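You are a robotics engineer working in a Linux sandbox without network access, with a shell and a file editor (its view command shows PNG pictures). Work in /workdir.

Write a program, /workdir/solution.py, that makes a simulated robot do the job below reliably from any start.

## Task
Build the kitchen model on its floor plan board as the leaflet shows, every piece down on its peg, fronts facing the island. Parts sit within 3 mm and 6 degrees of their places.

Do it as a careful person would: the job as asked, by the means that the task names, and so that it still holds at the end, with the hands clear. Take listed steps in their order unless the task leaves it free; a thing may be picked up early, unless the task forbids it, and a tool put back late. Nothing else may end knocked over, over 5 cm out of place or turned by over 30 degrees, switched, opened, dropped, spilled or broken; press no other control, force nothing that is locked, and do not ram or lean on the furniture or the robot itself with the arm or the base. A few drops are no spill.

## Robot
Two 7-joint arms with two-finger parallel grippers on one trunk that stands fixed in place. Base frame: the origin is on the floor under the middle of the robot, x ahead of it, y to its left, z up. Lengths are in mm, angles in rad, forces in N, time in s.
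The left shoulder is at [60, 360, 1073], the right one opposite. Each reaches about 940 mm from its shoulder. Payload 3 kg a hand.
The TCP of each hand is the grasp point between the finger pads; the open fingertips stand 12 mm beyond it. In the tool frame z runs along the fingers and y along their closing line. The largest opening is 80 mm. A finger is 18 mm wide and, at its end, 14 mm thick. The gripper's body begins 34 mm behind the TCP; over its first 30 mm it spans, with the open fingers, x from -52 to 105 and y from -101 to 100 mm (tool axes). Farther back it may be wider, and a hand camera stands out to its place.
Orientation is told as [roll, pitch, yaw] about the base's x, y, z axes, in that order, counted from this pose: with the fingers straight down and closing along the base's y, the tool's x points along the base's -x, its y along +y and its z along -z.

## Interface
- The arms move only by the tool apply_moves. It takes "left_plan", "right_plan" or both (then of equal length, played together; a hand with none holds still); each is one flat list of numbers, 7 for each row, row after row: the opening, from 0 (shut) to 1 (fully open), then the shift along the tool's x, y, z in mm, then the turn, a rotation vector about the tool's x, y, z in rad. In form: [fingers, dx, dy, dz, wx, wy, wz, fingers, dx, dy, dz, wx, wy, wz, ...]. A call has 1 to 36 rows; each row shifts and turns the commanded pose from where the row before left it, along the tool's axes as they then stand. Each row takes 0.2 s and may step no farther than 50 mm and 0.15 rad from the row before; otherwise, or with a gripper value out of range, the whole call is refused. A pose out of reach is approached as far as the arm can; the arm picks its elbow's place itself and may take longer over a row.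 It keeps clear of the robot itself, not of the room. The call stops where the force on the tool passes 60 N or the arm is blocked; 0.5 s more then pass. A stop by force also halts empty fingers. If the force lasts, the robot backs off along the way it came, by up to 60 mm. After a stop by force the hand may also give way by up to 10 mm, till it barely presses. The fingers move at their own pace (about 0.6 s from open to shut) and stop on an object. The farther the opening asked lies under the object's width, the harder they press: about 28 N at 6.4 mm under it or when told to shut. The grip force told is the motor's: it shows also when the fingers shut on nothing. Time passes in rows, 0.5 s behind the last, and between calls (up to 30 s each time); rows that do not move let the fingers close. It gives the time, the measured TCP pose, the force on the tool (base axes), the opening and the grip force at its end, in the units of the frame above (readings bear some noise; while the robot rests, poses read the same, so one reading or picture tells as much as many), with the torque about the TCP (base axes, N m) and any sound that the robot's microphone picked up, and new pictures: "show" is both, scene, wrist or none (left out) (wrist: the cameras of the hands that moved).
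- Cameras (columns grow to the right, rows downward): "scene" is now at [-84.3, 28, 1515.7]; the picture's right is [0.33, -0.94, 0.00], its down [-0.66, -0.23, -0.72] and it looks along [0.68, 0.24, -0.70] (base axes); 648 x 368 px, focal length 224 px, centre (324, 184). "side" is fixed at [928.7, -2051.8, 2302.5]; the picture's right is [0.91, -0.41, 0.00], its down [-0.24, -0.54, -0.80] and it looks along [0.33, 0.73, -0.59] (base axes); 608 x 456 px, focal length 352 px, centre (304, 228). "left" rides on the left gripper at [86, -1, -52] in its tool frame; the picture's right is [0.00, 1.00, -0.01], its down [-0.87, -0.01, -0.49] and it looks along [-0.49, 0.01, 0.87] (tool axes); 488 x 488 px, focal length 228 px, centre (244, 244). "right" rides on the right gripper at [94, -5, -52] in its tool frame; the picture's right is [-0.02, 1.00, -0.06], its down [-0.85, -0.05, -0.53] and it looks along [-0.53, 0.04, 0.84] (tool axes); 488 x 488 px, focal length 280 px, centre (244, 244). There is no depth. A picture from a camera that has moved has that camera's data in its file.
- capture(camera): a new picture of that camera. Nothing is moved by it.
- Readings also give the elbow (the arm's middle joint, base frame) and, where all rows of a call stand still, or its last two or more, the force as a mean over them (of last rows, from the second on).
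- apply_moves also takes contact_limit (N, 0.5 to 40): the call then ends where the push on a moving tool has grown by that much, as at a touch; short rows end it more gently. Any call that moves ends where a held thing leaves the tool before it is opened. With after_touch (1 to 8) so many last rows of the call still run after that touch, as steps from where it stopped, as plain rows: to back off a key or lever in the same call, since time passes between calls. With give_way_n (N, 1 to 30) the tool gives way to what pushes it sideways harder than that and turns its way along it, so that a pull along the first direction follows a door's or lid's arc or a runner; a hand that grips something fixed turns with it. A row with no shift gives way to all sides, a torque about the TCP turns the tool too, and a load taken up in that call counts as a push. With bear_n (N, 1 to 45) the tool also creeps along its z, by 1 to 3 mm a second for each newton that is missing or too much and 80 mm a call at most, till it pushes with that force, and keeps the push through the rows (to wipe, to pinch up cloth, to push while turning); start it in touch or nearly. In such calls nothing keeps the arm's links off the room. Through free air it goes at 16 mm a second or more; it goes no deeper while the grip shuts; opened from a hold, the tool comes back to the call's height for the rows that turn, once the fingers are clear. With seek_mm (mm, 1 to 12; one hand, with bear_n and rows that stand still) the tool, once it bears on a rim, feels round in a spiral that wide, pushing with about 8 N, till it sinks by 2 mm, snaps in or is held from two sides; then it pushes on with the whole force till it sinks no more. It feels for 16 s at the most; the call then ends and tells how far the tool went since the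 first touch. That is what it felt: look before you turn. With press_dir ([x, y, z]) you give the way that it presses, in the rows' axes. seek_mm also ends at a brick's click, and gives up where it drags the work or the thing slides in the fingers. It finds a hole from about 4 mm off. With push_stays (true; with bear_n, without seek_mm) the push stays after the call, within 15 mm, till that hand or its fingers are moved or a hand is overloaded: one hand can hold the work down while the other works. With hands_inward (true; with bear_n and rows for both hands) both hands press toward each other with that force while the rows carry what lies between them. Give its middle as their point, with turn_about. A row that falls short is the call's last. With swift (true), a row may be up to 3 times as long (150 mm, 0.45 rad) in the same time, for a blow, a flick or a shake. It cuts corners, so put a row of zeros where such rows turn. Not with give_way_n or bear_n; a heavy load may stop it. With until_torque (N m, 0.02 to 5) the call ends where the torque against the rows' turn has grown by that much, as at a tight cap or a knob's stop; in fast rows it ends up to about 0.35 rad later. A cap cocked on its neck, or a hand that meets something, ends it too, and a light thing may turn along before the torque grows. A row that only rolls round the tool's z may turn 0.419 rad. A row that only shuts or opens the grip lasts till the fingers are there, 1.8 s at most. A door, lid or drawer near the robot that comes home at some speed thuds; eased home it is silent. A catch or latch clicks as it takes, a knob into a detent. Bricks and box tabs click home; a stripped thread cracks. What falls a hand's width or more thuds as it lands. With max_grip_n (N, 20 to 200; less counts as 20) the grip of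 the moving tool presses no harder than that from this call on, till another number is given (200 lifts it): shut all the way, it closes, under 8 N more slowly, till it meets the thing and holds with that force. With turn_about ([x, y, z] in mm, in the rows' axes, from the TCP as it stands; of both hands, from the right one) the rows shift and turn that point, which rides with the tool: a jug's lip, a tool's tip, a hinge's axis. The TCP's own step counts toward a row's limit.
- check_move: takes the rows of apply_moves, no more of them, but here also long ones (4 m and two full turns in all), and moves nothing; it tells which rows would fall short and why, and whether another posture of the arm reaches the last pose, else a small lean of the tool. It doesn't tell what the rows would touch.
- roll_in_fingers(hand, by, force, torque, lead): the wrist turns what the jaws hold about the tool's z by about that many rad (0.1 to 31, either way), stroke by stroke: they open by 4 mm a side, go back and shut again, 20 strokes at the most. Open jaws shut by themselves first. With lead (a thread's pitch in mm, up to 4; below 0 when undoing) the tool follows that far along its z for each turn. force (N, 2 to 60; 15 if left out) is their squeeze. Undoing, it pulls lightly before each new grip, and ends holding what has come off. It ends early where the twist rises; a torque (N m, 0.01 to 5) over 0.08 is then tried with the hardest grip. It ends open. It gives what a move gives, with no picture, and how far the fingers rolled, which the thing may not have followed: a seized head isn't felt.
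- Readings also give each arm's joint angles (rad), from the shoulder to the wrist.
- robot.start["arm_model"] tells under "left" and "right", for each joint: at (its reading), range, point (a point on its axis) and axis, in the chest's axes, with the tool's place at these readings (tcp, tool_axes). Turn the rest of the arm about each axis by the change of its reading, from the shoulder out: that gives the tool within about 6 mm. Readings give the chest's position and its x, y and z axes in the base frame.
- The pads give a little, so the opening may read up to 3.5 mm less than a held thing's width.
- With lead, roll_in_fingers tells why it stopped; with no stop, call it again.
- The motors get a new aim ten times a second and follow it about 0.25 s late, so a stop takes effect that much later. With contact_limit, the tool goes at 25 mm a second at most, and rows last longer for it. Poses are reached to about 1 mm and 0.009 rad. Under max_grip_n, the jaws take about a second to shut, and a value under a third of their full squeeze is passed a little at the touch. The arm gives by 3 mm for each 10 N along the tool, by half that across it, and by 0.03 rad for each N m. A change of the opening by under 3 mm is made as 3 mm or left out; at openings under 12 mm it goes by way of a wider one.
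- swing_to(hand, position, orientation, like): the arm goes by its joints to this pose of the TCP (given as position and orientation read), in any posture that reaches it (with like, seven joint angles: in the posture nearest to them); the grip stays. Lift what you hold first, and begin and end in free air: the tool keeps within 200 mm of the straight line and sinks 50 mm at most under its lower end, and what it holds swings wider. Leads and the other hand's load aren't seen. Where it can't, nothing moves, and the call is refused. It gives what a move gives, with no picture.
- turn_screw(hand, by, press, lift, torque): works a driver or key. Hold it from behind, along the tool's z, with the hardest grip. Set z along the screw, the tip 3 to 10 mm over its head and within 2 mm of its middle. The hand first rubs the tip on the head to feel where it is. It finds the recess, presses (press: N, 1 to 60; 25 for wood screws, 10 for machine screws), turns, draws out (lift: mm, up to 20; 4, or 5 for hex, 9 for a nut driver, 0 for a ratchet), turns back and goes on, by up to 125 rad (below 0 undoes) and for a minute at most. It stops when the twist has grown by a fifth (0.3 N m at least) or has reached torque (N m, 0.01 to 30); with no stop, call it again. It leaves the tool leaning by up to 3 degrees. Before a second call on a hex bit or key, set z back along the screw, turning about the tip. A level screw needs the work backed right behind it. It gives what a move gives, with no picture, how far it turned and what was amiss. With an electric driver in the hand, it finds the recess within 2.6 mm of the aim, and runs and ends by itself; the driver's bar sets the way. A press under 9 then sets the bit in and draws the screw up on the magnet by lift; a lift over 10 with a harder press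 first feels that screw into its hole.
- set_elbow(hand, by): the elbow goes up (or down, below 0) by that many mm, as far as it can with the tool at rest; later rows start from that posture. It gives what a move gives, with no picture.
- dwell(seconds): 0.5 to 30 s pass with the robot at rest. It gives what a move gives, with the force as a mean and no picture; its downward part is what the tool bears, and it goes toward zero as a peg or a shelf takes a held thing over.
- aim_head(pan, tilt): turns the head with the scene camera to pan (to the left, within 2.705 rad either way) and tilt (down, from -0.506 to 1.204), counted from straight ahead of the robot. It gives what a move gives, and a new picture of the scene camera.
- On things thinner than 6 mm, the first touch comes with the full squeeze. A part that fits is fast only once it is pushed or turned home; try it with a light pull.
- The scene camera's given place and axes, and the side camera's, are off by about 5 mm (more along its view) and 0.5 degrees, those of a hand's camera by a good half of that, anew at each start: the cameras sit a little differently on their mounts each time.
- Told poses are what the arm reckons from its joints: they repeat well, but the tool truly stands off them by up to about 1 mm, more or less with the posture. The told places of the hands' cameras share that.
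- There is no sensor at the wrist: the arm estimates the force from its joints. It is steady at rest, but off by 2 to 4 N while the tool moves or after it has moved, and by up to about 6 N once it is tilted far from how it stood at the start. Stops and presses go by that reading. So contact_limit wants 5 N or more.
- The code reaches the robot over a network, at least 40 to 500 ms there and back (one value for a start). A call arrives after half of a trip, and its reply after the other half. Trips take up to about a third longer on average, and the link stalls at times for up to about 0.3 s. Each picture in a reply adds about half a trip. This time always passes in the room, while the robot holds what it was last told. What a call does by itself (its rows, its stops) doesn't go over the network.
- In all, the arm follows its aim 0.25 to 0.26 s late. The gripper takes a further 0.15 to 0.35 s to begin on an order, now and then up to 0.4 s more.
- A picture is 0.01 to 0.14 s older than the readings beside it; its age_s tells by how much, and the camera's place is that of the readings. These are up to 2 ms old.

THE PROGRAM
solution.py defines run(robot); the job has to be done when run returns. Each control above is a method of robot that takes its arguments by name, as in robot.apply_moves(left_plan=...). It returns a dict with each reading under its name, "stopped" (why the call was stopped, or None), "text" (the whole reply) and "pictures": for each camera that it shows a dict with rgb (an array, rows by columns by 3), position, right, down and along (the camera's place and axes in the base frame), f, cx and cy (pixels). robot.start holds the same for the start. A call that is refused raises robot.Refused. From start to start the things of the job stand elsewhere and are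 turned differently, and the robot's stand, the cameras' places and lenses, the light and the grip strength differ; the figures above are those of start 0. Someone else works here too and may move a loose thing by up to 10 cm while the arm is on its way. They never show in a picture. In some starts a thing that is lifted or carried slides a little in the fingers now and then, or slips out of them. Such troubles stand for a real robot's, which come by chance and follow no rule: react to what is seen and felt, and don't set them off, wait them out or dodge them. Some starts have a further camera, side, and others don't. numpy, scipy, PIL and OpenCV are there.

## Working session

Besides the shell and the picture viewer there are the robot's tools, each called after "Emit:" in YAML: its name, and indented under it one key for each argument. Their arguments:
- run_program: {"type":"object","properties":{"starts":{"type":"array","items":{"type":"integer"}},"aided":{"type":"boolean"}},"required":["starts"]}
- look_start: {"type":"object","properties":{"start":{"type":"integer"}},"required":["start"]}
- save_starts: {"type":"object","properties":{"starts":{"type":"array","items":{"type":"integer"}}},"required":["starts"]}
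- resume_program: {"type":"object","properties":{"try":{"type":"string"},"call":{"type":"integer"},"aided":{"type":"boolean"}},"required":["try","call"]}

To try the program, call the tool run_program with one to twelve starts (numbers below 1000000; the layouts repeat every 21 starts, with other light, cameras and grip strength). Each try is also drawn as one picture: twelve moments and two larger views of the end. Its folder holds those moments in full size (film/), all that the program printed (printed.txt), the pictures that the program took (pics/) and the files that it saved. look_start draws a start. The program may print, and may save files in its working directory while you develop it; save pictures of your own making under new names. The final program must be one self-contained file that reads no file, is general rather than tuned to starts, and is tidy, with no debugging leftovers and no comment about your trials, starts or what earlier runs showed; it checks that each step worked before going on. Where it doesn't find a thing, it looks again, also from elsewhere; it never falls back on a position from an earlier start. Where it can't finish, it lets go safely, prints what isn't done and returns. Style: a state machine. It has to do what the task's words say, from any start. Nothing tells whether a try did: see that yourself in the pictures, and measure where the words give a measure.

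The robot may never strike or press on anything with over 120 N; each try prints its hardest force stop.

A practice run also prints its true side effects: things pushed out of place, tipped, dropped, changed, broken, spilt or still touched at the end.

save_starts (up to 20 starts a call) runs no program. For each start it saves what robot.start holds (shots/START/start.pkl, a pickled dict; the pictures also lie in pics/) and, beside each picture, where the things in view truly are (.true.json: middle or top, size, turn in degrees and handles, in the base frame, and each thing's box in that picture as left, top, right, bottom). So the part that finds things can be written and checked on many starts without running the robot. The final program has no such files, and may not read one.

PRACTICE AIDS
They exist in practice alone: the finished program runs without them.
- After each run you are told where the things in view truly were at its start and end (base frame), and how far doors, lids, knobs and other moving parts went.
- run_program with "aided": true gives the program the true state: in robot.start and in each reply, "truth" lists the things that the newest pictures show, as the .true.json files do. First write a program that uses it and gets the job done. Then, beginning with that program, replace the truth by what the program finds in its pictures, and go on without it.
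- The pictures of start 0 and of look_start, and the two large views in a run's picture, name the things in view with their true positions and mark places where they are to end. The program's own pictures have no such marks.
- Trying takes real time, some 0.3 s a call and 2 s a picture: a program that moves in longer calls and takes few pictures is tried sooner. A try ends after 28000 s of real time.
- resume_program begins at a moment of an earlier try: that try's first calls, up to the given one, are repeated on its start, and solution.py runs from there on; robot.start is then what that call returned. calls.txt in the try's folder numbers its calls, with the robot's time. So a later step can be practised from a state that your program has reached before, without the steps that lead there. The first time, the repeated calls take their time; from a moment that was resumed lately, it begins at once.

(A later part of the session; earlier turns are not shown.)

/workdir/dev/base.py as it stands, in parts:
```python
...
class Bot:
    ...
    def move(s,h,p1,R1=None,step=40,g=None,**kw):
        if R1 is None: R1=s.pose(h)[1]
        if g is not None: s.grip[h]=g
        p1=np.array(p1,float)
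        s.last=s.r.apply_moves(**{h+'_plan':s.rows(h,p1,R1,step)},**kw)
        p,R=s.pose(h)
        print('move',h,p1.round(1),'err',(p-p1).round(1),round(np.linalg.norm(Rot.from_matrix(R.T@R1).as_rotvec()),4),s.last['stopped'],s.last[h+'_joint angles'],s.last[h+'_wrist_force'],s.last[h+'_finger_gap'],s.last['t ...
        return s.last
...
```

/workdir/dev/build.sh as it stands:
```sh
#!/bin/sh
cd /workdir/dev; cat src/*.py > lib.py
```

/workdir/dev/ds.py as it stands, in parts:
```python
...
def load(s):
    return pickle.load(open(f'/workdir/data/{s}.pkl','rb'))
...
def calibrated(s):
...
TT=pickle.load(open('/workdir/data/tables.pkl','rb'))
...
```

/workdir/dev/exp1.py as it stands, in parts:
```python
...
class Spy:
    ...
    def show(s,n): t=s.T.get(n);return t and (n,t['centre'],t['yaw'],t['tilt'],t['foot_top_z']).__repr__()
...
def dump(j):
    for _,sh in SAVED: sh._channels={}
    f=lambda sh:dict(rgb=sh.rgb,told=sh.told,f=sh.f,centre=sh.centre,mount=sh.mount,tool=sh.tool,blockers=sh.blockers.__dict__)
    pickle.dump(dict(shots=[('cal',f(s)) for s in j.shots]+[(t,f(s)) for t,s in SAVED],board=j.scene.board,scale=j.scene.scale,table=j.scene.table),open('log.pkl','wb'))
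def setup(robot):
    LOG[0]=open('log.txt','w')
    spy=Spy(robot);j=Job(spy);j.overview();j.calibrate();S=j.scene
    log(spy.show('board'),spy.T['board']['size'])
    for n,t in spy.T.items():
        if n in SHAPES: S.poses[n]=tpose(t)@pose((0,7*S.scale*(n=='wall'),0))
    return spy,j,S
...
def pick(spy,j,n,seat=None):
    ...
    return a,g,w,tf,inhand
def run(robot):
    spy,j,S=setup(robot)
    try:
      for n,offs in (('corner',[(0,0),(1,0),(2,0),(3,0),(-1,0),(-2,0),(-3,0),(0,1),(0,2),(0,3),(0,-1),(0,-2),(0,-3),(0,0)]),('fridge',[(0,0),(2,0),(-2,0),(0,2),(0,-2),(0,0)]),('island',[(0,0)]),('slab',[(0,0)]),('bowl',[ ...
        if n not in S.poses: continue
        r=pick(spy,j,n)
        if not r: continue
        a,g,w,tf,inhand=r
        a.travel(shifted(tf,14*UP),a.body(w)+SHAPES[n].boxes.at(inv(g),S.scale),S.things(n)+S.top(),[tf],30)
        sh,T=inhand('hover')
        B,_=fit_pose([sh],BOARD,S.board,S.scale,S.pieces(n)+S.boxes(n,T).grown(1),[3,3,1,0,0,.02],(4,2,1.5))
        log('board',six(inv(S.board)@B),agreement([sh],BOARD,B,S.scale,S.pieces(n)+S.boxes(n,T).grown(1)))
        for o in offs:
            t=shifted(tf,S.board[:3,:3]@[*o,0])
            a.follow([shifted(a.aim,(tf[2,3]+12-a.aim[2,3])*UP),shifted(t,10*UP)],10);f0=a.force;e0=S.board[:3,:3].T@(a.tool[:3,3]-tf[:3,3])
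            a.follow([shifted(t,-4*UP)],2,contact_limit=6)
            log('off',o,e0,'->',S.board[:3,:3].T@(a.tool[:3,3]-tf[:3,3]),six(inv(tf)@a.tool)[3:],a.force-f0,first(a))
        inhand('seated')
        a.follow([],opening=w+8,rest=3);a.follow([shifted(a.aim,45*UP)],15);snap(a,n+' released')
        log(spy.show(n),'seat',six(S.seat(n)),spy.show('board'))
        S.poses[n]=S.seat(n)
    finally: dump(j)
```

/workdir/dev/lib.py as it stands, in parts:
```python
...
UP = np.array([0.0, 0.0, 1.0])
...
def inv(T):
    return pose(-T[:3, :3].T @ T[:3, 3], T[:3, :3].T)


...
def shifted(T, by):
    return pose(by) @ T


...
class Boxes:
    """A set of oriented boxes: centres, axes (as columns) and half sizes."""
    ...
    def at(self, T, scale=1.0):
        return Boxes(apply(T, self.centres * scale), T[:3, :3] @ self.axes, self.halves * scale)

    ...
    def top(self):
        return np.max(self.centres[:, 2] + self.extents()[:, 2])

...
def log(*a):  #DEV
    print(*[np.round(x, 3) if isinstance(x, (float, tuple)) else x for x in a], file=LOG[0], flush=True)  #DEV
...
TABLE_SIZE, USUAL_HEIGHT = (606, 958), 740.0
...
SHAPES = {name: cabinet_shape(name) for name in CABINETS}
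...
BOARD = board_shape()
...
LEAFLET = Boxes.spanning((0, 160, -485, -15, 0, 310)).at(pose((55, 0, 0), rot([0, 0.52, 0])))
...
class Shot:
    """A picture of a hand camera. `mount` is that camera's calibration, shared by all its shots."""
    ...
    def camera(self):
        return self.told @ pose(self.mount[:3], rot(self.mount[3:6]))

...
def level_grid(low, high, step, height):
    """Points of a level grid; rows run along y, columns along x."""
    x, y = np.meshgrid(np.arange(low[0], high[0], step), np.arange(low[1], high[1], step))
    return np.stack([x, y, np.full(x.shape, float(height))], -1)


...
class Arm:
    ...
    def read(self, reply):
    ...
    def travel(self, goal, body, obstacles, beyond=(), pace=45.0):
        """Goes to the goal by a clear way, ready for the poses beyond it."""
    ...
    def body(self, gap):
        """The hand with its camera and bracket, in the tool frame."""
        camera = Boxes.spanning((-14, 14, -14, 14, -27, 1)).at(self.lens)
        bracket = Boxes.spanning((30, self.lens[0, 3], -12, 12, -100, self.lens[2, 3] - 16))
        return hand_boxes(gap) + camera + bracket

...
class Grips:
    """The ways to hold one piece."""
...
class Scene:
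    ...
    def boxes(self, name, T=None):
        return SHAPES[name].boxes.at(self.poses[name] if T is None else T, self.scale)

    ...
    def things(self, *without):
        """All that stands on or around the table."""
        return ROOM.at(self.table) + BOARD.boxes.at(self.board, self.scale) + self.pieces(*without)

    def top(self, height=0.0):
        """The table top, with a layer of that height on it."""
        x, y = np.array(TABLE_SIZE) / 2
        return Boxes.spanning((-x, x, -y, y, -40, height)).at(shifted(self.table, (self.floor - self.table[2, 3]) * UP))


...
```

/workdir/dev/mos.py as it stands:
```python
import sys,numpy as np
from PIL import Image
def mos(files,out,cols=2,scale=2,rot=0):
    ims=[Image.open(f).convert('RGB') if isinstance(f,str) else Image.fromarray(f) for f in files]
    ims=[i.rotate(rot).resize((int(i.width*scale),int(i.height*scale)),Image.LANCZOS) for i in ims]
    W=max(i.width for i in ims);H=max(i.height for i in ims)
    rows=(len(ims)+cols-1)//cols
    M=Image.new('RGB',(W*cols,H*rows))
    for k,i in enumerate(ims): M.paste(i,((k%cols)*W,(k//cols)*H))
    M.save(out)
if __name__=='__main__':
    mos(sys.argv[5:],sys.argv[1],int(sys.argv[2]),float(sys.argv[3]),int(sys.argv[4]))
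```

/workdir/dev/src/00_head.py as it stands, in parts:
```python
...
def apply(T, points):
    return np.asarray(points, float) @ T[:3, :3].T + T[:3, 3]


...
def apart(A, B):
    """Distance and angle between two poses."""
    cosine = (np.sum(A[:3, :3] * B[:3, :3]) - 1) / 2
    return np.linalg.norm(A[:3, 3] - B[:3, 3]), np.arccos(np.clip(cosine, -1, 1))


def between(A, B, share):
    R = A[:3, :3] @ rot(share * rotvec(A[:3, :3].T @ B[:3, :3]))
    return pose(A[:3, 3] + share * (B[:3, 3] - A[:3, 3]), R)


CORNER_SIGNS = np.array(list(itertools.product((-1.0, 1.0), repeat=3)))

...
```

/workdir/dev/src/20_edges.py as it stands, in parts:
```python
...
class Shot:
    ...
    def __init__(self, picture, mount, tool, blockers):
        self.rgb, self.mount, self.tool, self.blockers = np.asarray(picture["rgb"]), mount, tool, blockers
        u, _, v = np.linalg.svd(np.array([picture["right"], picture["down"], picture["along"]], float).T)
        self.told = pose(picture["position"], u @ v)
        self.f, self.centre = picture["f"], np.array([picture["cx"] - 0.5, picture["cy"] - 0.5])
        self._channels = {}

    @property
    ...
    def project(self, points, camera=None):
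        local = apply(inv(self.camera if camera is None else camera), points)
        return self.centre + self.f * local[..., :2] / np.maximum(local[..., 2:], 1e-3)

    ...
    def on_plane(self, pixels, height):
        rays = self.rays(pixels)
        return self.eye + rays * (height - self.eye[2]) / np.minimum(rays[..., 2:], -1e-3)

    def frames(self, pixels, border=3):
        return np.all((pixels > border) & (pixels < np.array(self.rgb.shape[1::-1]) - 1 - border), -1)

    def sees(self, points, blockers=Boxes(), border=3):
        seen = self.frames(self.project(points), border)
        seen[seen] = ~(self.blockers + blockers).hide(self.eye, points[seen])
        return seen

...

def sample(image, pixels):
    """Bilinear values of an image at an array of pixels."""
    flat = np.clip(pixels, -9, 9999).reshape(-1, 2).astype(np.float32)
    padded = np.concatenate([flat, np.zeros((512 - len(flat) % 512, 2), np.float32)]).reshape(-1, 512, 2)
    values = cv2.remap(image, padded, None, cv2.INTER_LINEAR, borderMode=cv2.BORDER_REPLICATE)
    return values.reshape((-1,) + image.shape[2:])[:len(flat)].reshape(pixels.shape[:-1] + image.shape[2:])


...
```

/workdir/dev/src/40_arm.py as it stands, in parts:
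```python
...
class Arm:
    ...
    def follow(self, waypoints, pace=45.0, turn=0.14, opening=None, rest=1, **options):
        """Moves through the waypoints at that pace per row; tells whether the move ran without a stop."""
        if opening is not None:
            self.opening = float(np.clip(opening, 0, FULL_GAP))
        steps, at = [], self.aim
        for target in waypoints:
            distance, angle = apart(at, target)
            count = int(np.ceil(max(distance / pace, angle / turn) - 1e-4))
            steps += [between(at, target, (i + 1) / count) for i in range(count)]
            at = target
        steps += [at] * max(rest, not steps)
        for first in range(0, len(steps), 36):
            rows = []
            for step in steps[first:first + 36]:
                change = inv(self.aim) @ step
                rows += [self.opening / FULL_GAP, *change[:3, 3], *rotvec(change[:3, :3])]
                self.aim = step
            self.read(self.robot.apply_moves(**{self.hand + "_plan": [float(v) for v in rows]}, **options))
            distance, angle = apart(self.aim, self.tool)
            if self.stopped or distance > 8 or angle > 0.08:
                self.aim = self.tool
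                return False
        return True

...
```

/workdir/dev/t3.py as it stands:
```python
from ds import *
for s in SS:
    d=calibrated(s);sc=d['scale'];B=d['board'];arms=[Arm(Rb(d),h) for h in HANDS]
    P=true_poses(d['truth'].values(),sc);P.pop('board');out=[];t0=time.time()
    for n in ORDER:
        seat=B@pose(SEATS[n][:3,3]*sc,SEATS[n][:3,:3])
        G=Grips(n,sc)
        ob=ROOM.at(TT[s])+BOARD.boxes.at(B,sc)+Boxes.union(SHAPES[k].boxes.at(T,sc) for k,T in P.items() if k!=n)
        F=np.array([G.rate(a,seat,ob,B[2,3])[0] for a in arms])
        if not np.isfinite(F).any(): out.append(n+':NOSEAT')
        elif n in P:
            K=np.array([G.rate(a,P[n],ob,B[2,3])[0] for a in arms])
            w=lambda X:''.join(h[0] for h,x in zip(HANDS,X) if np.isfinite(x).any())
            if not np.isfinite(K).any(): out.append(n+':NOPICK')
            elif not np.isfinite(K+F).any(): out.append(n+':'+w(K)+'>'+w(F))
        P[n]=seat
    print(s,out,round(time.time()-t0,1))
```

```bash
cd /workdir/dev
cat >> ds.py <<'EOF'
def reshot(d):
    s=Shot.__new__(Shot);s.__dict__.update(d);s._channels={};b=Boxes();b.__dict__.update(d['blockers']);s.blockers=b;return s
def runlog(name):
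    d=pickle.load(open(f'/workdir/runs/{name}/log.pkl','rb'));d['shots']=[(t,reshot(s)) for t,s in d['shots']];return d
EOF
python3 -c "
from ds import *
from mos import mos
d=runlog('010_start10');ims=[]
for t,s in d['shots']:
    if t.split()[-1] in('hover',) or t in('slab lifted','hob lifted','left stool lifted','bowl lifted','left stool released'):
        im=s.rgb[::-1,::-1].copy();cv2.putText(im,t,(2,480),0,.6,(255,0,255));ims.append(im)
mos(ims,'/tmp/o.png',4,.9)
"; cd ..; cut -c1-210 runs/010_start17/log.txt | sed 's/stopped in row/row/; s/  */ /g' | grep -E "^(calib|pick|lifted|hover|board|off \[0 0|\()"; sed -n 60,64p runs/010_start10/calls.txt | cut -c1-300
```

```text
calibrated [ 0.96 10151. ] [527.67 21.02 730.19 0. 0. -84.33] 0.946 [array([ 0.73, -2.86, 2.68, 0. , -0. , -0. ]), array([ 1.42, 0.18, -1.61, -0. , -0. , -0. ])]
('board', [528.0, 21.0, 743.0], -84.0, 0, [730.0, 757.0]) [255.0, 198.0, 26.0]
pick corner 0.29 left [ 0. 0. 24.75 127.28 127.28 -0. ] 30.26
lifted [-0.91 0.45 0.56 0.13 0.94 0.1 ] [ 0.84 50. ] ('corner', [363.0, -263.0, 777.0], 1.0, 0, [755.0, 799.0])
hover [-1.07 0.55 1.75 -0.18 3.81 -0.04] [ 0.68 50. ] ('corner', [583.0, 128.0, 777.0], 96.0, 0, [755.0, 798.0])
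board [-0.36 0.19 -0.41 0. 0. 0.04] [ 0.89 368. ]
off [0 0] [-0.46 0.72 10.21] -> [0.5 0.33 0.01] [-0.11 0.11 0.06] [ 0.8 -0.8 0.1] t: 115.3
off [0 0] [-0.9 0.36 10.11] -> [-0.73 0.05 6.01] [-0.29 -0.23 0.11] [0.1 0.1 3.3] t: 152.8
('corner', [581.0, 127.0, 763.0], 96.0, 0, [742.0, 785.0]) seat [582.23 127.17 741.54 0. 0. -84.33] ('board', [528.0, 21.0, 743.0], -84.0, 0, [730.0, 757.0])
pick fridge 0.321 left [ 0. 0. 85.13 -0. -180. -0. ] 28.369
lifted [-0.14 0.63 0.14 0.19 -0.34 -0.06] [ 0.89 126. ] ('fridge', [797.0, 288.0, 805.0], 43.0, 0, [754.0, 856.0])
hover [-0.12 0.31 0.43 0.27 -0.27 -0. ] [ 0.74 126. ] ('fridge', [596.0, -5.0, 807.0], -84.0, 0, [756.0, 858.0])
board [-0.04 -0.4 -0.09 0. 0. 0.33] [ 0.93 389. ]
off [0 0] [ 0.29 0.66 10.03] -> [-0.03 0.4 -0.07] [ 0.23 0.11 -0.05] [-1. 1.9 2.5] t: 177.6
off [0 0] [-0.6 -0.25 9.63] -> [-0.16 0.11 -0.17] [0.17 0. 0.01] [ 1. -1.2 2.6] t: 193.1
('fridge', [595.0, -4.0, 793.0], -84.0, 0, [742.0, 844.0]) seat [595.31 -4.57 741.54 0. 0. -84.33] ('board', [528.0, 21.0, 743.0], -84.0, 0, [730.0, 757.0])
pick island 3.68 left [ 30.97 0. 47.52 127.28 -127.28 0. ] 9.929
lifted [-0.52 0.55 0.21 0.08 -0.04 -0.03] [ 1. 79.] ('island', [559.0, 349.0, 776.0], 132.0, 0, [756.0, 796.0])
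hover [-0.68 0.94 -0.15 0.18 -0.07 -0. ] [ 0.62 79. ] ('island', [514.0, 8.0, 776.0], -84.0, 0, [756.0, 797.0])
board [ 0.24 -0.57 0.05 0. 0. 0.31] [ 0.86 454. ]
off [0 0] [0.44 0.41 9.85] -> [ 0.03 0.35 -0.35] [ 0. 0.06 -0.03] [-1.2 0.2 1.4] t: 222.9
('island', [514.0, 8.0, 762.0], -84.0, 0, [742.0, 782.0]) seat [514.21 8.28 741.54 0. 0. -84.33] ('board', [528.0, 21.0, 743.0], -84.0, 0, [730.0, 757.0])
pick slab inf left [ 0. 6.39 12.06 -69.28 -69.28 -69.28] 33.097
pick bowl 0.784 left [ 0. 0. 15.84 127.28 127.28 -0. ] 17.021
lifted [-3.33 0.19 2.95 0.01 4.88 -0. ] [ 0.58 12. ] ('bowl', [413.0, -308.0, 762.0], 156.0, 0, [755.0, 769.0])
hover [ 1.1 -0.12 1.72 -0.01 0.01 -0. ] [ 0.67 12. ] ('bowl', [499.0, 8.0, 808.0], -159.0, 0, [801.0, 815.0])
board [-0.37 -0.15 -1.01 0. 0. 0.33] [ 0.94 338. ]
off [0 0] [ 0.14 0.72 10.61] -> [-0.07 0.65 -3.79] [-0.17 0.11 0.16] [-1.1 0.8 -0.1] t: 246.3
('bowl', [499.0, 8.0, 789.0], -159.0, 0, [782.0, 796.0]) seat [498.97 6.77 786.46 0. 0. -84.33] ('board', [528.0, 21.0, 743.0], -84.0, 0, [730.0, 757.0])
pick hob 3.49 left [ 0. 0. 13. 127.28 127.28 -0. ] 47.281
lifted [-0.32 0.52 0.1 0.22 0.38 -0.03] [ 0.91 92. ] ('hob', [507.0, -292.0, 760.0], -136.0, 0, [755.0, 764.0])
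hover [-0.9 0.56 0.85 0.56 -0.02 -0.24] [ 0.34 92. ] ('hob', [524.0, 9.0, 805.0], 95.0, 0, [801.0, 809.0])
board [ 0.12 -0.47 0.35 0. 0. 0.34] [ 0.84 411. ]
off [0 0] [ 0.19 0.82 10.74] -> [ 0.58 0.69 -3.16] [ 0. -0.11 0.08] [-0.8 0.3 -0.2] t: 270.6
('hob', [513.0, 9.0, 779.0], 96.0, 0, [775.0, 783.0]) seat [524.56 9.31 786.46 0. 0. -84.33] ('board', [528.0, 21.0, 743.0], -84.0, 0, [730.0, 757.0])
60 76.2 s apply_moves
61 77.5 s swing_to
62 79.0 s swing_to
63 80.5 s swing_to
64 82.2 s swing_to
```

View /tmp/o.png

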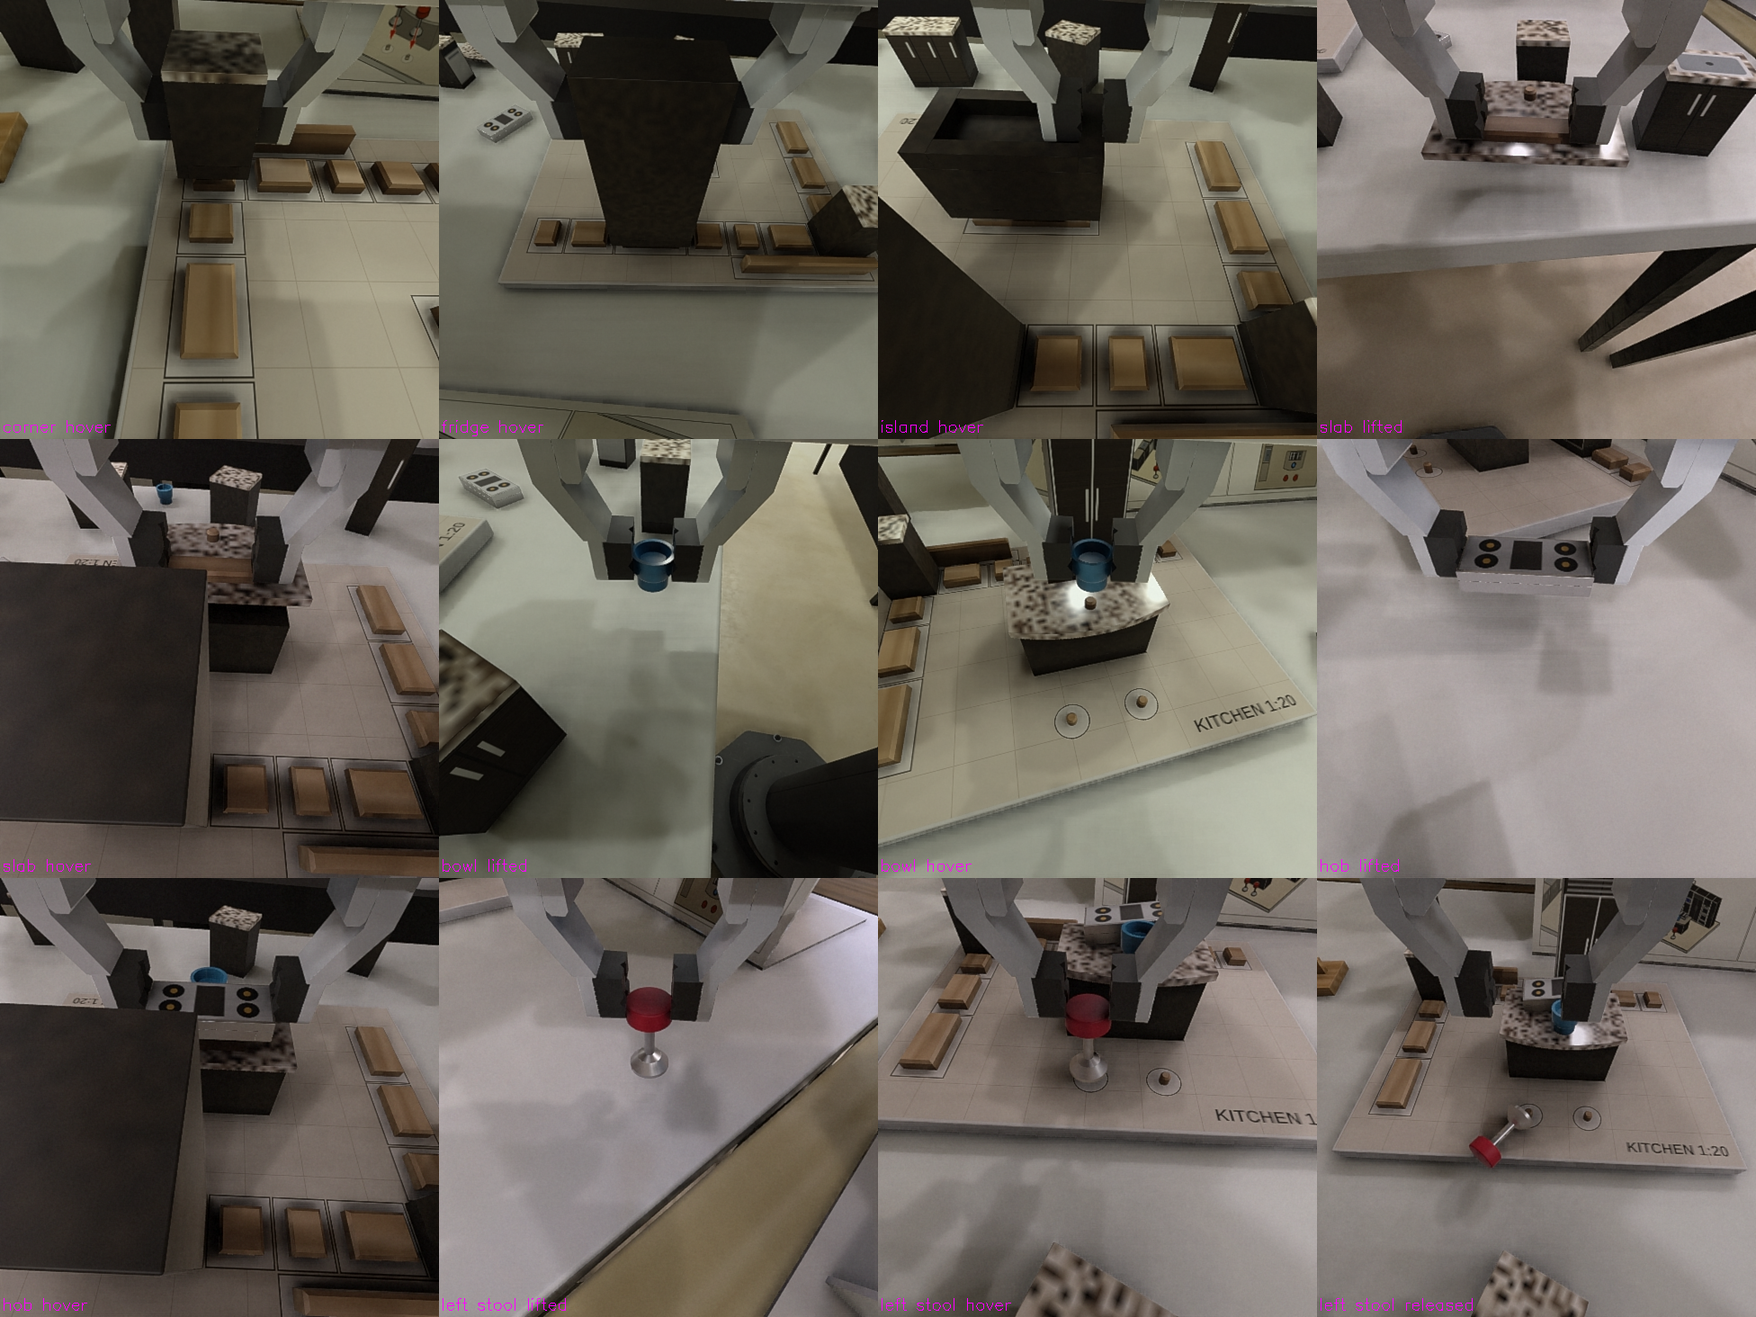

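```bash
cd /workdir/dev
python3 - <<'EOF'
s=open('exp1.py').read()
open('expbase.py','w').write(s[:s.index('def run(')])
EOF
cat > exp2.py <<'EOF'
def run(robot):
    spy,j,S=setup(robot)
    try:
        n='narrow cabinet'
        a,g,w,tf,inhand=pick(spy,j,n)
        a.travel(shifted(tf,14*UP),a.body(w)+SHAPES[n].boxes.at(inv(g),S.scale),S.things(n)+S.top(),[tf],30)
        Rb=S.board[:3,:3]
        E=lambda:Rb.T@(a.tool[:3,3]-tf[:3,3])
        def rel(v,n=1,rest=0,**kw):
            v=a.tool[:3,:3].T@Rb@np.array(v,float)/n
            a.read(spy.apply_moves(**{a.hand+'_plan':[0,*map(float,v),0,0,0]*n+[0]*7*rest},**kw))
            log('rel',Rb.T@a.tool[:3,:3]@v*n,kw,'->',E(),a.force,a.reply['t'],a.stopped,[l for l in a.text.split('\n') if not l.startswith(('left_','right_','t:','chest','head'))])
        log(E())
        for i in range(3): rel((0,0,0))
        for v in ((.5,0,0),(.5,0,0),(.5,0,0),(-.5,0,0),(-.5,0,0),(-.5,0,0),(0,.5,0),(0,.5,0),(0,.5,0),(0,-.5,0),(0,-.5,0),(0,-.5,0),(0,0,-4),(0,0,4),(0,0,-4)): rel(v)
        for o,lim in (((0,0),6),((0,2),6),((0,2),20),((3,0),20),((0,-2.5),20)):
            rel((*o,0));rel((0,0,-20),10,contact_limit=lim);log(a.reply.keys());rel((0,0,0));rel((0,0,10-E()[2]),2);rel((-o[0],-o[1],0))
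        for o in ((0,2.5),(3,0),(-2.5,-2.5)):
            e=E();rel((o[0]-e[0],o[1]-e[1],8-e[2]));rel((0,0,0),rest=8,bear_n=15);rel((0,0,0),rest=3,bear_n=15,seek_mm=5);rel((0,0,10-E()[2]),2);inhand('after');log(spy.show('board'))
    finally: dump(j)
EOF
cat lib.py expbase.py exp2.py > ../solution.py
```

```text
(no output)
```

Emit:
run_program:
  starts: [17]
  aided: true

```text
start 17: the program ran to its end; ended at 224 s after 143 calls; force stops 0; side effects: km cabinet is still touched; picture: runs/011_start17/film.png
truly, at the start (base frame, mm): floor plan board middle [528.0, 21.0, 743.0], turned -84.0 degrees; corner block middle [363.0, -263.0, 752.0], turned 1.0 degrees; narrow cabinet block middle [388.0, 18.0, 752.0], turned 37.0 degrees; drawer block middle [591.0, -360.0, 752.0], turned -139.0 degrees; dishwasher block middle [403.0, -217.0, 752.0], turned 110.0 degrees; sink block middle [441.0, -371.0, 752.0], turned 175.0 degrees; wide cabinet block middle [395.0, -137.0, 752.0], turned -165.0 degrees; microwave block middle [452.0, 297.0, 781.0], turned 38.0 degrees; fridge block middle [797.0, 288.0, 781.0], turned 43.0 degrees; oven block middle [777.0, 380.0, 781.0], turned 167.0 degrees; pantry block middle [737.0, 57.0, 781.0], turned 176.0 degrees; cupboard wall block middle [729.0, 187.0, 781.0], turned -54.0 degrees; island block middle [559.0, 348.0, 751.0], turned 132.0 degrees; model island slab middle [589.0, -236.0, 738.0], turned -64.0 degrees; hob block middle [507.0, -292.0, 734.0], turned -136.0 degrees; model bowl piece middle [413.0, -308.0, 737.0], turned 156.0 degrees
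truly, at the end (base frame, mm): floor plan board middle [527.0, 15.0, 743.0], turned -84.0 degrees; corner block middle [363.0, -263.0, 752.0], turned 1.0 degrees; narrow cabinet block middle [579.0, 92.0, 770.0], turned -84.0 degrees; dishwasher block middle [403.0, -217.0, 752.0], turned 110.0 degrees; sink block middle [441.0, -371.0, 752.0], turned 175.0 degrees; wide cabinet block middle [395.0, -137.0, 752.0], turned -165.0 degrees; microwave block middle [452.0, 297.0, 781.0], turned 38.0 degrees; fridge block middle [797.0, 288.0, 781.0], turned 43.0 degrees; oven block middle [777.0, 380.0, 781.0], turned 167.0 degrees; pantry block middle [737.0, 57.0, 781.0], turned 176.0 degrees; cupboard wall block middle [729.0, 187.0, 781.0], turned -54.0 degrees; island block middle [559.0, 348.0, 751.0], turned 132.0 degrees; model island slab middle [589.0, -236.0, 738.0], turned -64.0 degrees; hob block middle [507.0, -292.0, 734.0], turned -136.0 degrees; model stool piece middle [613.0, 403.0, 748.0], turned -107.0 degrees; model stool piece middle [576.0, 438.0, 748.0], turned -26.0 degrees
```

```bash
cd /workdir; cut -c1-420 runs/011_start17/log.txt | sed 's/  */ /g' | grep -vE "^(cal |swing|dict_keys)"
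```

```text
overview 0.871 [528.71 19.82 732.59 0. 0. -84.51] 0.942 [611.02 31.43 732.59 0. 0. -2.68]
calibrated [ 0.96 10144. ] [527.73 20.96 730.15 0. 0. -84.28] 0.946 [array([ 0.75, -3.24, 2.7 , 0. , -0. , -0. ]), array([ 1.52, 0.13, -1.6 , -0. , -0. , -0. ])]
('board', [528.0, 21.0, 743.0], -84.0, 0, [730.0, 757.0]) [255.0, 198.0, 26.0]
pick narrow cabinet 0.441 right [ 0. 0. 38.5 127.28 -127.28 0. ] 35.939
refit [ 0.16 -0.03 0. 0. 0. 0.25] [ 1. 54.] ('narrow cabinet', [388.0, 18.0, 752.0], 37.0, 0, [730.0, 774.0])
down [-0.01 0.3 -0.24 -0. -0. 0.17] [-0.1 -1.5 0.1] t: 116.9
closed 35.3 35.939 [-0.2 -1.5 0.1] 43.0 t: 118.8
gripped [-0.52 0.5 0.57 0.23 0.86 -0.09] [ 0.94 54. ] ('narrow cabinet', [388.0, 18.0, 752.0], 37.0, 0, [730.0, 774.0])
t: 120.4
lifted [-0.51 0.56 0.2 0.24 0.88 -0.09] [ 0.94 54. ] ('narrow cabinet', [388.0, 19.0, 777.0], 37.0, 0, [755.0, 798.0])
[-0.33 -0.16 14.4 ]
rel [0. 0. 0.] {} -> [-0.44 -0.25 14.2 ] [-1.3 -0.5 0. ] 126.3 None ["right joints allow a turn about the tool's z of: [1.92, -4.712]"]
rel [0. 0. 0.] {} -> [-0.43 -0.15 14.3 ] [-1.1 -0.5 0. ] 127.1 None ["right joints allow a turn about the tool's z of: [1.92, -4.712]"]
rel [0. 0. 0.] {} -> [-0.44 -0.25 14.3 ] [-1.2 -0.5 0. ] 127.9 None ["right joints allow a turn about the tool's z of: [1.92, -4.712]"]
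rel [ 0.5 -0. 0. ] {} -> [ 0.76 -0.37 13.8 ] [-1.3 -0.9 -0.4] 128.7 None ["right joints allow a turn about the tool's z of: [1.92, -4.712]"]
rel [ 0.5 -0. 0. ] {} -> [ 0.66 -0.36 13.9 ] [-1.4 -0.9 -0.4] 129.6 None ["right joints allow a turn about the tool's z of: [1.92, -4.712]"]
rel [ 0.5 -0. 0. ] {} -> [ 1.74 -0.57 13.9 ] [-1.5 -0.6 -0.1] 130.3 None ["right joints allow a turn about the tool's z of: [1.92, -4.712]"]
rel [-0.5 0. -0. ] {} -> [ 0.67 -0.26 14.1 ] [-1.3 -0.8 -0.2] 131.2 None ["right joints allow a turn about the tool's z of: [1.92, -4.712]"]
rel [-0.5 0. -0. ] {} -> [ 0.77 -0.27 14.1 ] [-1.3 -0.8 -0.1] 132.0 None ["right joints allow a turn about the tool's z of: [1.92, -4.712]"]
rel [-0.5 0. -0. ] {} -> [-0.43 -0.15 14. ] [-1.2 -0.7 -0.4] 132.8 None ["right joints allow a turn about the tool's z of: [1.92, -4.712]"]
rel [-0. 0.5 0. ] {} -> [-0.33 -0.16 13.9 ] [-1.2 -0.6 -0.4] 133.7 None ["right joints allow a turn about the tool's z of: [1.92, -4.712]"]
rel [-0. 0.5 0. ] {} -> [-0.24 0.73 13.9 ] [-1.5 -0.5 -0.5] 134.5 None ["right joints allow a turn about the tool's z of: [1.92, -4.712]"]
rel [-0. 0.5 0. ] {} -> [-0.35 0.64 13.9 ] [-1.5 -0.6 -0.5] 135.3 None ["right joints allow a turn about the tool's z of: [1.92, -4.712]"]
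rel [ 0. -0.5 -0. ] {} -> [-0.35 0.64 13.9 ] [-1.5 -0.5 -0.4] 136.1 None ["right joints allow a turn about the tool's z of: [1.92, -4.712]"]
rel [ 0. -0.5 -0. ] {} -> [-0.35 0.64 13.9 ] [-1.5 -0.5 -0.4] 136.9 None ["right joints allow a turn about the tool's z of: [1.92, -4.712]"]
rel [ 0. -0.5 -0. ] {} -> [-0.53 -0.14 14.6 ] [-1.4 -0.8 -0.4] 137.8 None ["right joints allow a turn about the tool's z of: [1.92, -4.712]"]
rel [-0. -0. -4.] {} -> [-0.24 -0.27 9.8 ] [-1.5 -0.6 -0.1] 138.7 None ["right joints allow a turn about the tool's z of: [1.92, -4.712]"]
rel [0. 0. 4.] {} -> [-0.05 -0.39 14.6 ] [-1.9 -0.6 -1. ] 139.5 None ["right joints allow a turn about the tool's z of: [1.92, -4.712]"]
rel [-0. -0. -4.] {} -> [-0.34 -0.26 10.2 ] [-1.8 -0.5 0.2] 140.3 None ["right joints allow a turn about the tool's z of: [1.92, -4.712]"]
rel [0. 0. 0.] {} -> [-0.25 -0.37 10.3 ] [-1.8 -0.6 0.3] 141.2 None ["right joints allow a turn about the tool's z of: [1.92, -4.712]"]
rel [ -0. -0. -20.] {'contact_limit': 6} -> [0.12 0.29 0.1 ] [-0.7 -0.3 0.4] 143.4 stopped in row 8 (right hand): the force on the tool changed by as much as was asked; the commanded pose now lies on the row's line, as far along as the tool got ["right joints allow a turn about the tool's z of: [1.92, -4.712]", "stopped in row 8 (right hand): the force on the tool changed by as much as was asked; the commanded pose
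rel [0. 0. 0.] {} -> [ 0.17 -0.21 0.2 ] [ 0.7 -0.5 0.3] 144.3 None ["right joints allow a turn about the tool's z of: [1.92, -4.712]"]
rel [-0. 0.01 9.8 ] {} -> [ 0.17 -0.21 10. ] [-1.2 -0.3 -1. ] 145.3 None ["right joints allow a turn about the tool's z of: [1.92, -4.712]"]
rel [0. 0. 0.] {} -> [ 0.39 -0.03 9.7 ] [-1.2 -0.3 -1. ] 146.2 None ["right joints allow a turn about the tool's z of: [1.92, -4.712]"]
rel [-0. 2. 0.] {} -> [-0.22 1.94 9.9 ] [-0.9 -0.8 -0.4] 147.0 None ["right joints allow a turn about the tool's z of: [1.92, -4.712]"]
rel [ 0. -0.04 -20. ] {'contact_limit': 6} -> [-0.5 1.16 5.9 ] [-0.4 -1.7 0.3] 148.7 stopped in row 5 (right hand): the force on the tool changed by as much as was asked; the commanded pose now lies on the row's line, as far along as the tool got ["right joints allow a turn about the tool's z of: [1.92, -4.712]", "stopped in row 5 (right hand): the force on the tool changed by as much as was asked; the comma
rel [0. 0. 0.] {} -> [-0.5 1.16 6. ] [-0.2 -1.6 0.1] 149.5 None ["right joints allow a turn about the tool's z of: [1.92, -4.712]"]
rel [0. 0. 4.] {} -> [-0.5 1.16 9.6 ] [-1.2 -1.6 -1. ] 150.5 None ["right joints allow a turn about the tool's z of: [1.92, -4.712]"]
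rel [ 0. -2. -0.] {} -> [-0.34 -0.26 9.7 ] [-1.1 -1.1 -0.9] 151.3 None ["right joints allow a turn about the tool's z of: [1.92, -4.712]"]
rel [-0. 2. 0.] {} -> [-0.13 1.83 9.4 ] [-1.6 -1.5 -1. ] 152.1 None ["right joints allow a turn about the tool's z of: [1.92, -4.712]"]
rel [ 0.08 -0.14 -20. ] {'contact_limit': 20} -> [-0.56 1.57 5.6 ] [ 0.2 -1.1 -0.5] 154.4 stopped in row 8 (right hand): the force on the tool changed by as much as was asked; the commanded pose now lies on the row's line, as far along as the tool got ["right joints allow a turn about the tool's z of: [1.92, -4.712]", "stopped in row 8 (right hand): the force on the tool changed by as much as was asked; the comm
rel [0. 0. 0.] {} -> [-0.66 1.58 5.7 ] [ 0.3 -1.1 -0.6] 155.2 None ["right joints allow a turn about the tool's z of: [1.92, -4.712]"]
rel [-0. -0. 4.3] {} -> [-0.68 1.38 9.5 ] [ 0.3 -0.6 -1.2] 156.2 None ["right joints allow a turn about the tool's z of: [1.92, -4.712]"]
rel [-0. -2. -0.] {} -> [-0.53 -0.14 10. ] [ 0.8 -0.5 -1.1] 157.0 None ["right joints allow a turn about the tool's z of: [1.92, -4.712]"]
rel [ 3. -0. -0.] {} -> [ 2.93 -0.69 9.9 ] [ 0.3 -0.4 -0.5] 157.9 None ["right joints allow a turn about the tool's z of: [1.92, -4.712]"]
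rel [ -0.06 0.16 -20. ] {'contact_limit': 20} -> [ 1.09 -0. -0. ] [-1.2 1.8 0.7] 160.8 stopped in row 10 (right hand): the force on the tool changed by as much as was asked; the commanded pose now lies on the row's line, as far along as the tool got ["right joints allow a turn about the tool's z of: [1.92, -4.712]", "stopped in row 10 (right hand): the force on the tool changed by as much as was asked; the co
rel [0. 0. 0.] {} -> [ 1.46 -0.34 -0. ] [-0.5 3.7 0.7] 161.6 None ["right joints allow a turn about the tool's z of: [1.92, -4.712]"]
rel [-0.05 0.01 10. ] {} -> [ 3.15 -0.51 9.4 ] [-0.1 -0.8 -0.8] 162.7 None ["right joints allow a turn about the tool's z of: [1.92, -4.712]"]
rel [-3. 0. -0.] {} -> [-0.02 -0.09 9.3 ] [-0.3 -1. -0.9] 163.6 None ["right joints allow a turn about the tool's z of: [1.92, -4.712]"]
rel [-0. -2.5 -0. ] {} -> [-0.52 -3.06 9.7 ] [-0.6 -0.3 -0.7] 164.4 None ["right joints allow a turn about the tool's z of: [1.92, -4.712]"]
rel [ -0.02 -0. -20. ] {'contact_limit': 20} -> [-0.63 -2.14 6.8 ] [-0.3 -0.6 0.4] 166.8 stopped in row 9 (right hand): the force on the tool changed by as much as was asked; the commanded pose now lies on the row's line, as far along as the tool got ["right joints allow a turn about the tool's z of: [1.92, -4.712]", "stopped in row 9 (right hand): the force on the tool changed by as much as was asked; the comm
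rel [0. 0. 0.] {} -> [-0.15 -2.39 6.6 ] [-0.7 -0.8 -0.2] 167.6 None ["right joints allow a turn about the tool's z of: [1.92, -4.712]"]
rel [-0. -0. 3.4] {} -> [-0.27 -2.58 9.8 ] [-2.1 -1.3 -0.3] 168.6 None ["right joints allow a turn about the tool's z of: [1.92, -4.712]"]
rel [-0. 2.5 -0. ] {} -> [ 0.32 -0.73 9.5 ] [-2.7 -0.7 0. ] 169.4 None ["right joints allow a turn about the tool's z of: [1.92, -4.712]"]
rel [-0.32 3.23 -1.5 ] {} -> [-0.55 2.67 8.2 ] [-2.1 -0.4 -0.5] 170.3 None ["right joints allow a turn about the tool's z of: [1.92, -4.712]"]
rel [0. 0. 0.] {'bear_n': 15} -> [-1.56 4.58 6.4 ] [-0.4 -1.3 12.6] 172.7 None ["right joints allow a turn about the tool's z of: [1.92, -4.712]"]
rel [0. 0. 0.] {'bear_n': 15, 'seek_mm': 5} -> [ 1.44 1.47 -0.2 ] [0.1 0.5 0.2] 180.5 stopped in row 4 (right hand): it sank and bears again, or is held from two sides; the commanded pose is now the measured one ["right joints allow a turn about the tool's z of: [1.92, -4.712]", 'the right tool went since the first touch: [-2.9, -3.4, -6.7]', 'stopped in row 4 (right hand): it sank and bears again, or is held from t
rel [-0.01 0. 10.2 ] {} -> [1.63 1.35 9.3 ] [ 0. -0.2 -0.5] 181.5 None ["right joints allow a turn about the tool's z of: [1.92, -4.712]"]
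after [-0.43 0.48 -0.11 0.08 1.95 0. ] [ 0.87 54. ] ('narrow cabinet', [587.0, 92.0, 773.0], -85.0, 0, [752.0, 795.0])
('board', [529.0, 20.0, 743.0], -85.0, 0, [730.0, 757.0])
rel [ 1.37 -1.35 -1.3 ] {} -> [2.44 0.36 8.8 ] [-0.6 0.1 -0.3] 182.5 None ["right joints allow a turn about the tool's z of: [1.92, -4.712]"]
rel [0. 0. 0.] {'bear_n': 15} -> [ 1.93 1.32 -0.4 ] [-1.5 -2.6 14.6] 184.9 None ["right joints allow a turn about the tool's z of: [1.92, -4.712]"]
rel [0. 0. 0.] {'bear_n': 15, 'seek_mm': 5} -> [8.7 1.65 0.2 ] [5.6 4.1 7.7] 201.7 None ["right joints allow a turn about the tool's z of: [1.92, -4.712]", 'the right tool went since the first touch: [0.8, -6.8, 0.4]']
rel [-0.06 0.07 9.8 ] {} -> [10.49 -1.55 3.6 ] [ 1.1 0.8 -0.7] 202.8 None ["right joints allow a turn about the tool's z of: [1.92, -4.712]"]
after [-0.46 0.97 0.4 0.12 1.85 0.09] [ 0.76 54. ] ('narrow cabinet', [585.0, 83.0, 767.0], -84.0, 1, [745.0, 789.0])
('board', [527.0, 12.0, 743.0], -85.0, 0, [730.0, 757.0])
rel [-13. -0.99 4.34] {} -> [-2.47 -3.47 8. ] [-1.6 -0.2 0.4] 203.8 None ["right joints allow a turn about the tool's z of: [1.92, -4.712]"]
rel [0. 0. 0.] {'bear_n': 15} -> [-3.71 -1.83 6.5 ] [-2.5 -1.2 14.4] 206.2 None ["right joints allow a turn about the tool's z of: [1.92, -4.712]"]
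rel [0. 0. 0.] {'bear_n': 15, 'seek_mm': 5} -> [ 0.68 -5.19 6.3 ] [ 0.3 -0.5 7.2] 223.0 None ["right joints allow a turn about the tool's z of: [1.92, -4.712]", 'the right tool went since the first touch: [-2.8, -4.6, 0.0]']
rel [0.01 0.01 3.7 ] {} -> [ 0.95 -6.42 6.4 ] [-0.5 0. 3. ] 224.0 None ["right joints allow a turn about the tool's z of: [1.92, -4.712]"]
after [-0.57 0.76 0.06 0.21 1.67 0.05] [ 0.8 54. ] ('narrow cabinet', [579.0, 92.0, 770.0], -84.0, 0, [748.0, 792.0])
('board', [527.0, 15.0, 743.0], -84.0, 0, [730.0, 757.0])
```

```bash
cd /workdir/dev
python3 - <<'EOF'
s=open('src/40_arm.py').read()
s=s.replace('''        for first in range(0, len(steps), 36):
            rows = []
''','''        for first in range(0, len(steps), 36):
            rows, passed = [], [self.aim] + steps[first:first + 36]
''')
s=s.replace('''                self.aim = self.tool
                return False''','''                self.aim = nearest_on(passed, self.tool) if "row's line" in str(self.stopped) else self.tool
                return False''')
open('src/40_arm.py','w').write(s)
s=open('src/00_head.py').read()
s=s.replace('''CORNER_SIGNS =''','''def nearest_on(path, T):
    """The pose of a path that lies nearest to T."""
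    options = []
    for A, B in zip(path, path[1:]):
        step = B[:3, 3] - A[:3, 3]
        options.append(between(A, B, np.clip((T[:3, 3] - A[:3, 3]) @ step / (step @ step + 1e-9), 0, 1)))
    return min(options, key=lambda option: apart(option, T)[0])


def ramp(value, none, full):
    return np.clip((value - none) / (full - none), 0, 1)


CORNER_SIGNS =''')
open('src/00_head.py','w').write(s)
s=open('src/20_edges.py').read()
s=s.replace('''        self._channels = {}
''','''        self.white = np.percentile(self.rgb[::8, ::8], 60, axis=(0, 1))
        self._channels, self._likeness = {}, {}
''',1)
s=s.replace('''

def sample(image''','''
    def balance(self, table):
        """Takes the table's colour in this picture for white."""
        x, y = np.array(TABLE_SIZE) / 2
        pixels = np.mgrid[4:self.rgb.shape[1]:8, 4:self.rgb.shape[0]:8].reshape(2, -1).T
        points = self.on_plane(pixels, table[2, 3])
        seen = np.all(np.abs(apply(inv(table), points)[:, :2]) < [x, y], 1) & self.sees(points, LEAFLET.at(table))
        if seen.sum() > 100:
            self.white = np.percentile(self.rgb[pixels[seen, 1], pixels[seen, 0]], 62, axis=0)
        return self

    def likeness(self, tone):
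        """How much each pixel looks like a surface of that tone, from 0 to 1."""
        if tone not in self._likeness:
            r, g, b = cv2.split(cv2.GaussianBlur(np.float32(self.rgb / self.white), (0, 0), 0.7))
            grey = (r + g + b) / 3
            if tone == "stone":
                grain = np.sqrt(np.abs(cv2.cornerMinEigenVal(np.log(grey + 0.25), 5)))
                image = ramp(cv2.GaussianBlur(grain, (0, 0), 1.5), 0.025, 0.06)
            elif tone == "wood":
                image = ramp((r - b) / (r + b + 0.2), 0.08, 0.16) * ramp(r, 0.3, 0.45) * (1 - self.likeness("red"))
            elif tone == "red":
                image = ramp((r - g) / (r + g + 0.2), 0.2, 0.3)
            elif tone == "blue":
                image = ramp((b - r) / (r + b + 0.2), 0.1, 0.22)
            else:
                image = ramp(grey, 0.65, 0.42) if tone == "dark" else ramp(grey, 0.35, 0.55)
            self._likeness[tone] = image
        return self._likeness[tone]

    def free_of(self, boxes):
        """A mask of the pixels that show neither the hand nor one of the boxes."""
        mask = np.ones(self.rgb.shape[:2], np.float32)
        corners = (self.blockers + boxes).corners()
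        ahead = apply(inv(self.camera), corners)[..., 2].max(1) > 5
        for outline in np.clip(self.project(corners[ahead]), -2e4, 2e4):
            cv2.fillConvexPoly(mask, cv2.convexHull(np.int32(np.round(outline))), 0)
        return mask


def sample(image''')
open('src/20_edges.py','w').write(s)
s=open('ds.py').read()
s=s.replace("s._channels={};","s._channels={};s._likeness={};s.white=np.percentile(s.rgb[::8, ::8], 60, axis=(0, 1));")
open('ds.py','w').write(s)
EOF
sh build.sh; cat > t5.py <<'EOF'
from ds import *
from mos import mos
ims=[]
for s in (1,4,7,13,15,18):
    d=calibrated(s);T=TT[s];sc=d['scale']
    shots=[sh.balance(T) for sh in d['shots'][4:]]
    known=LEAFLET.at(T)+BOARD.boxes[:1].at(d['board'],sc)
    free=[sh.free_of(known) for sh in shots]
    def comp(tones,z):
        g=apply(T,level_grid((-303,-479),(303,479),2,z*sc));num=0;den=.02
        for sh,f in zip(shots,free):
            px=sh.project(g);w=sample(f,px)*sh.frames(px)*np.minimum(1,300/np.linalg.norm(g-sh.eye,axis=2))**3
            num=num+w*np.max([sample(sh.likeness(t),px) for t in tones],0);den=den+w
        return (num/den).T[::-1,::-1]
    ims+=[np.uint8(255*np.dstack(x)) for x in ([comp(['dark','stone'],10),comp(['dark'],100),comp(['stone'],46)],[comp(['red'],35),comp(['wood'],13),comp(['blue'],12)],[comp(['stone'],10)]*3)]
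mos(ims,'/tmp/o.png',3,1)
EOF
time python3 t5.py
```

```text
real	0m14.653s
user	0m15.250s
sys	0m0.637s
```

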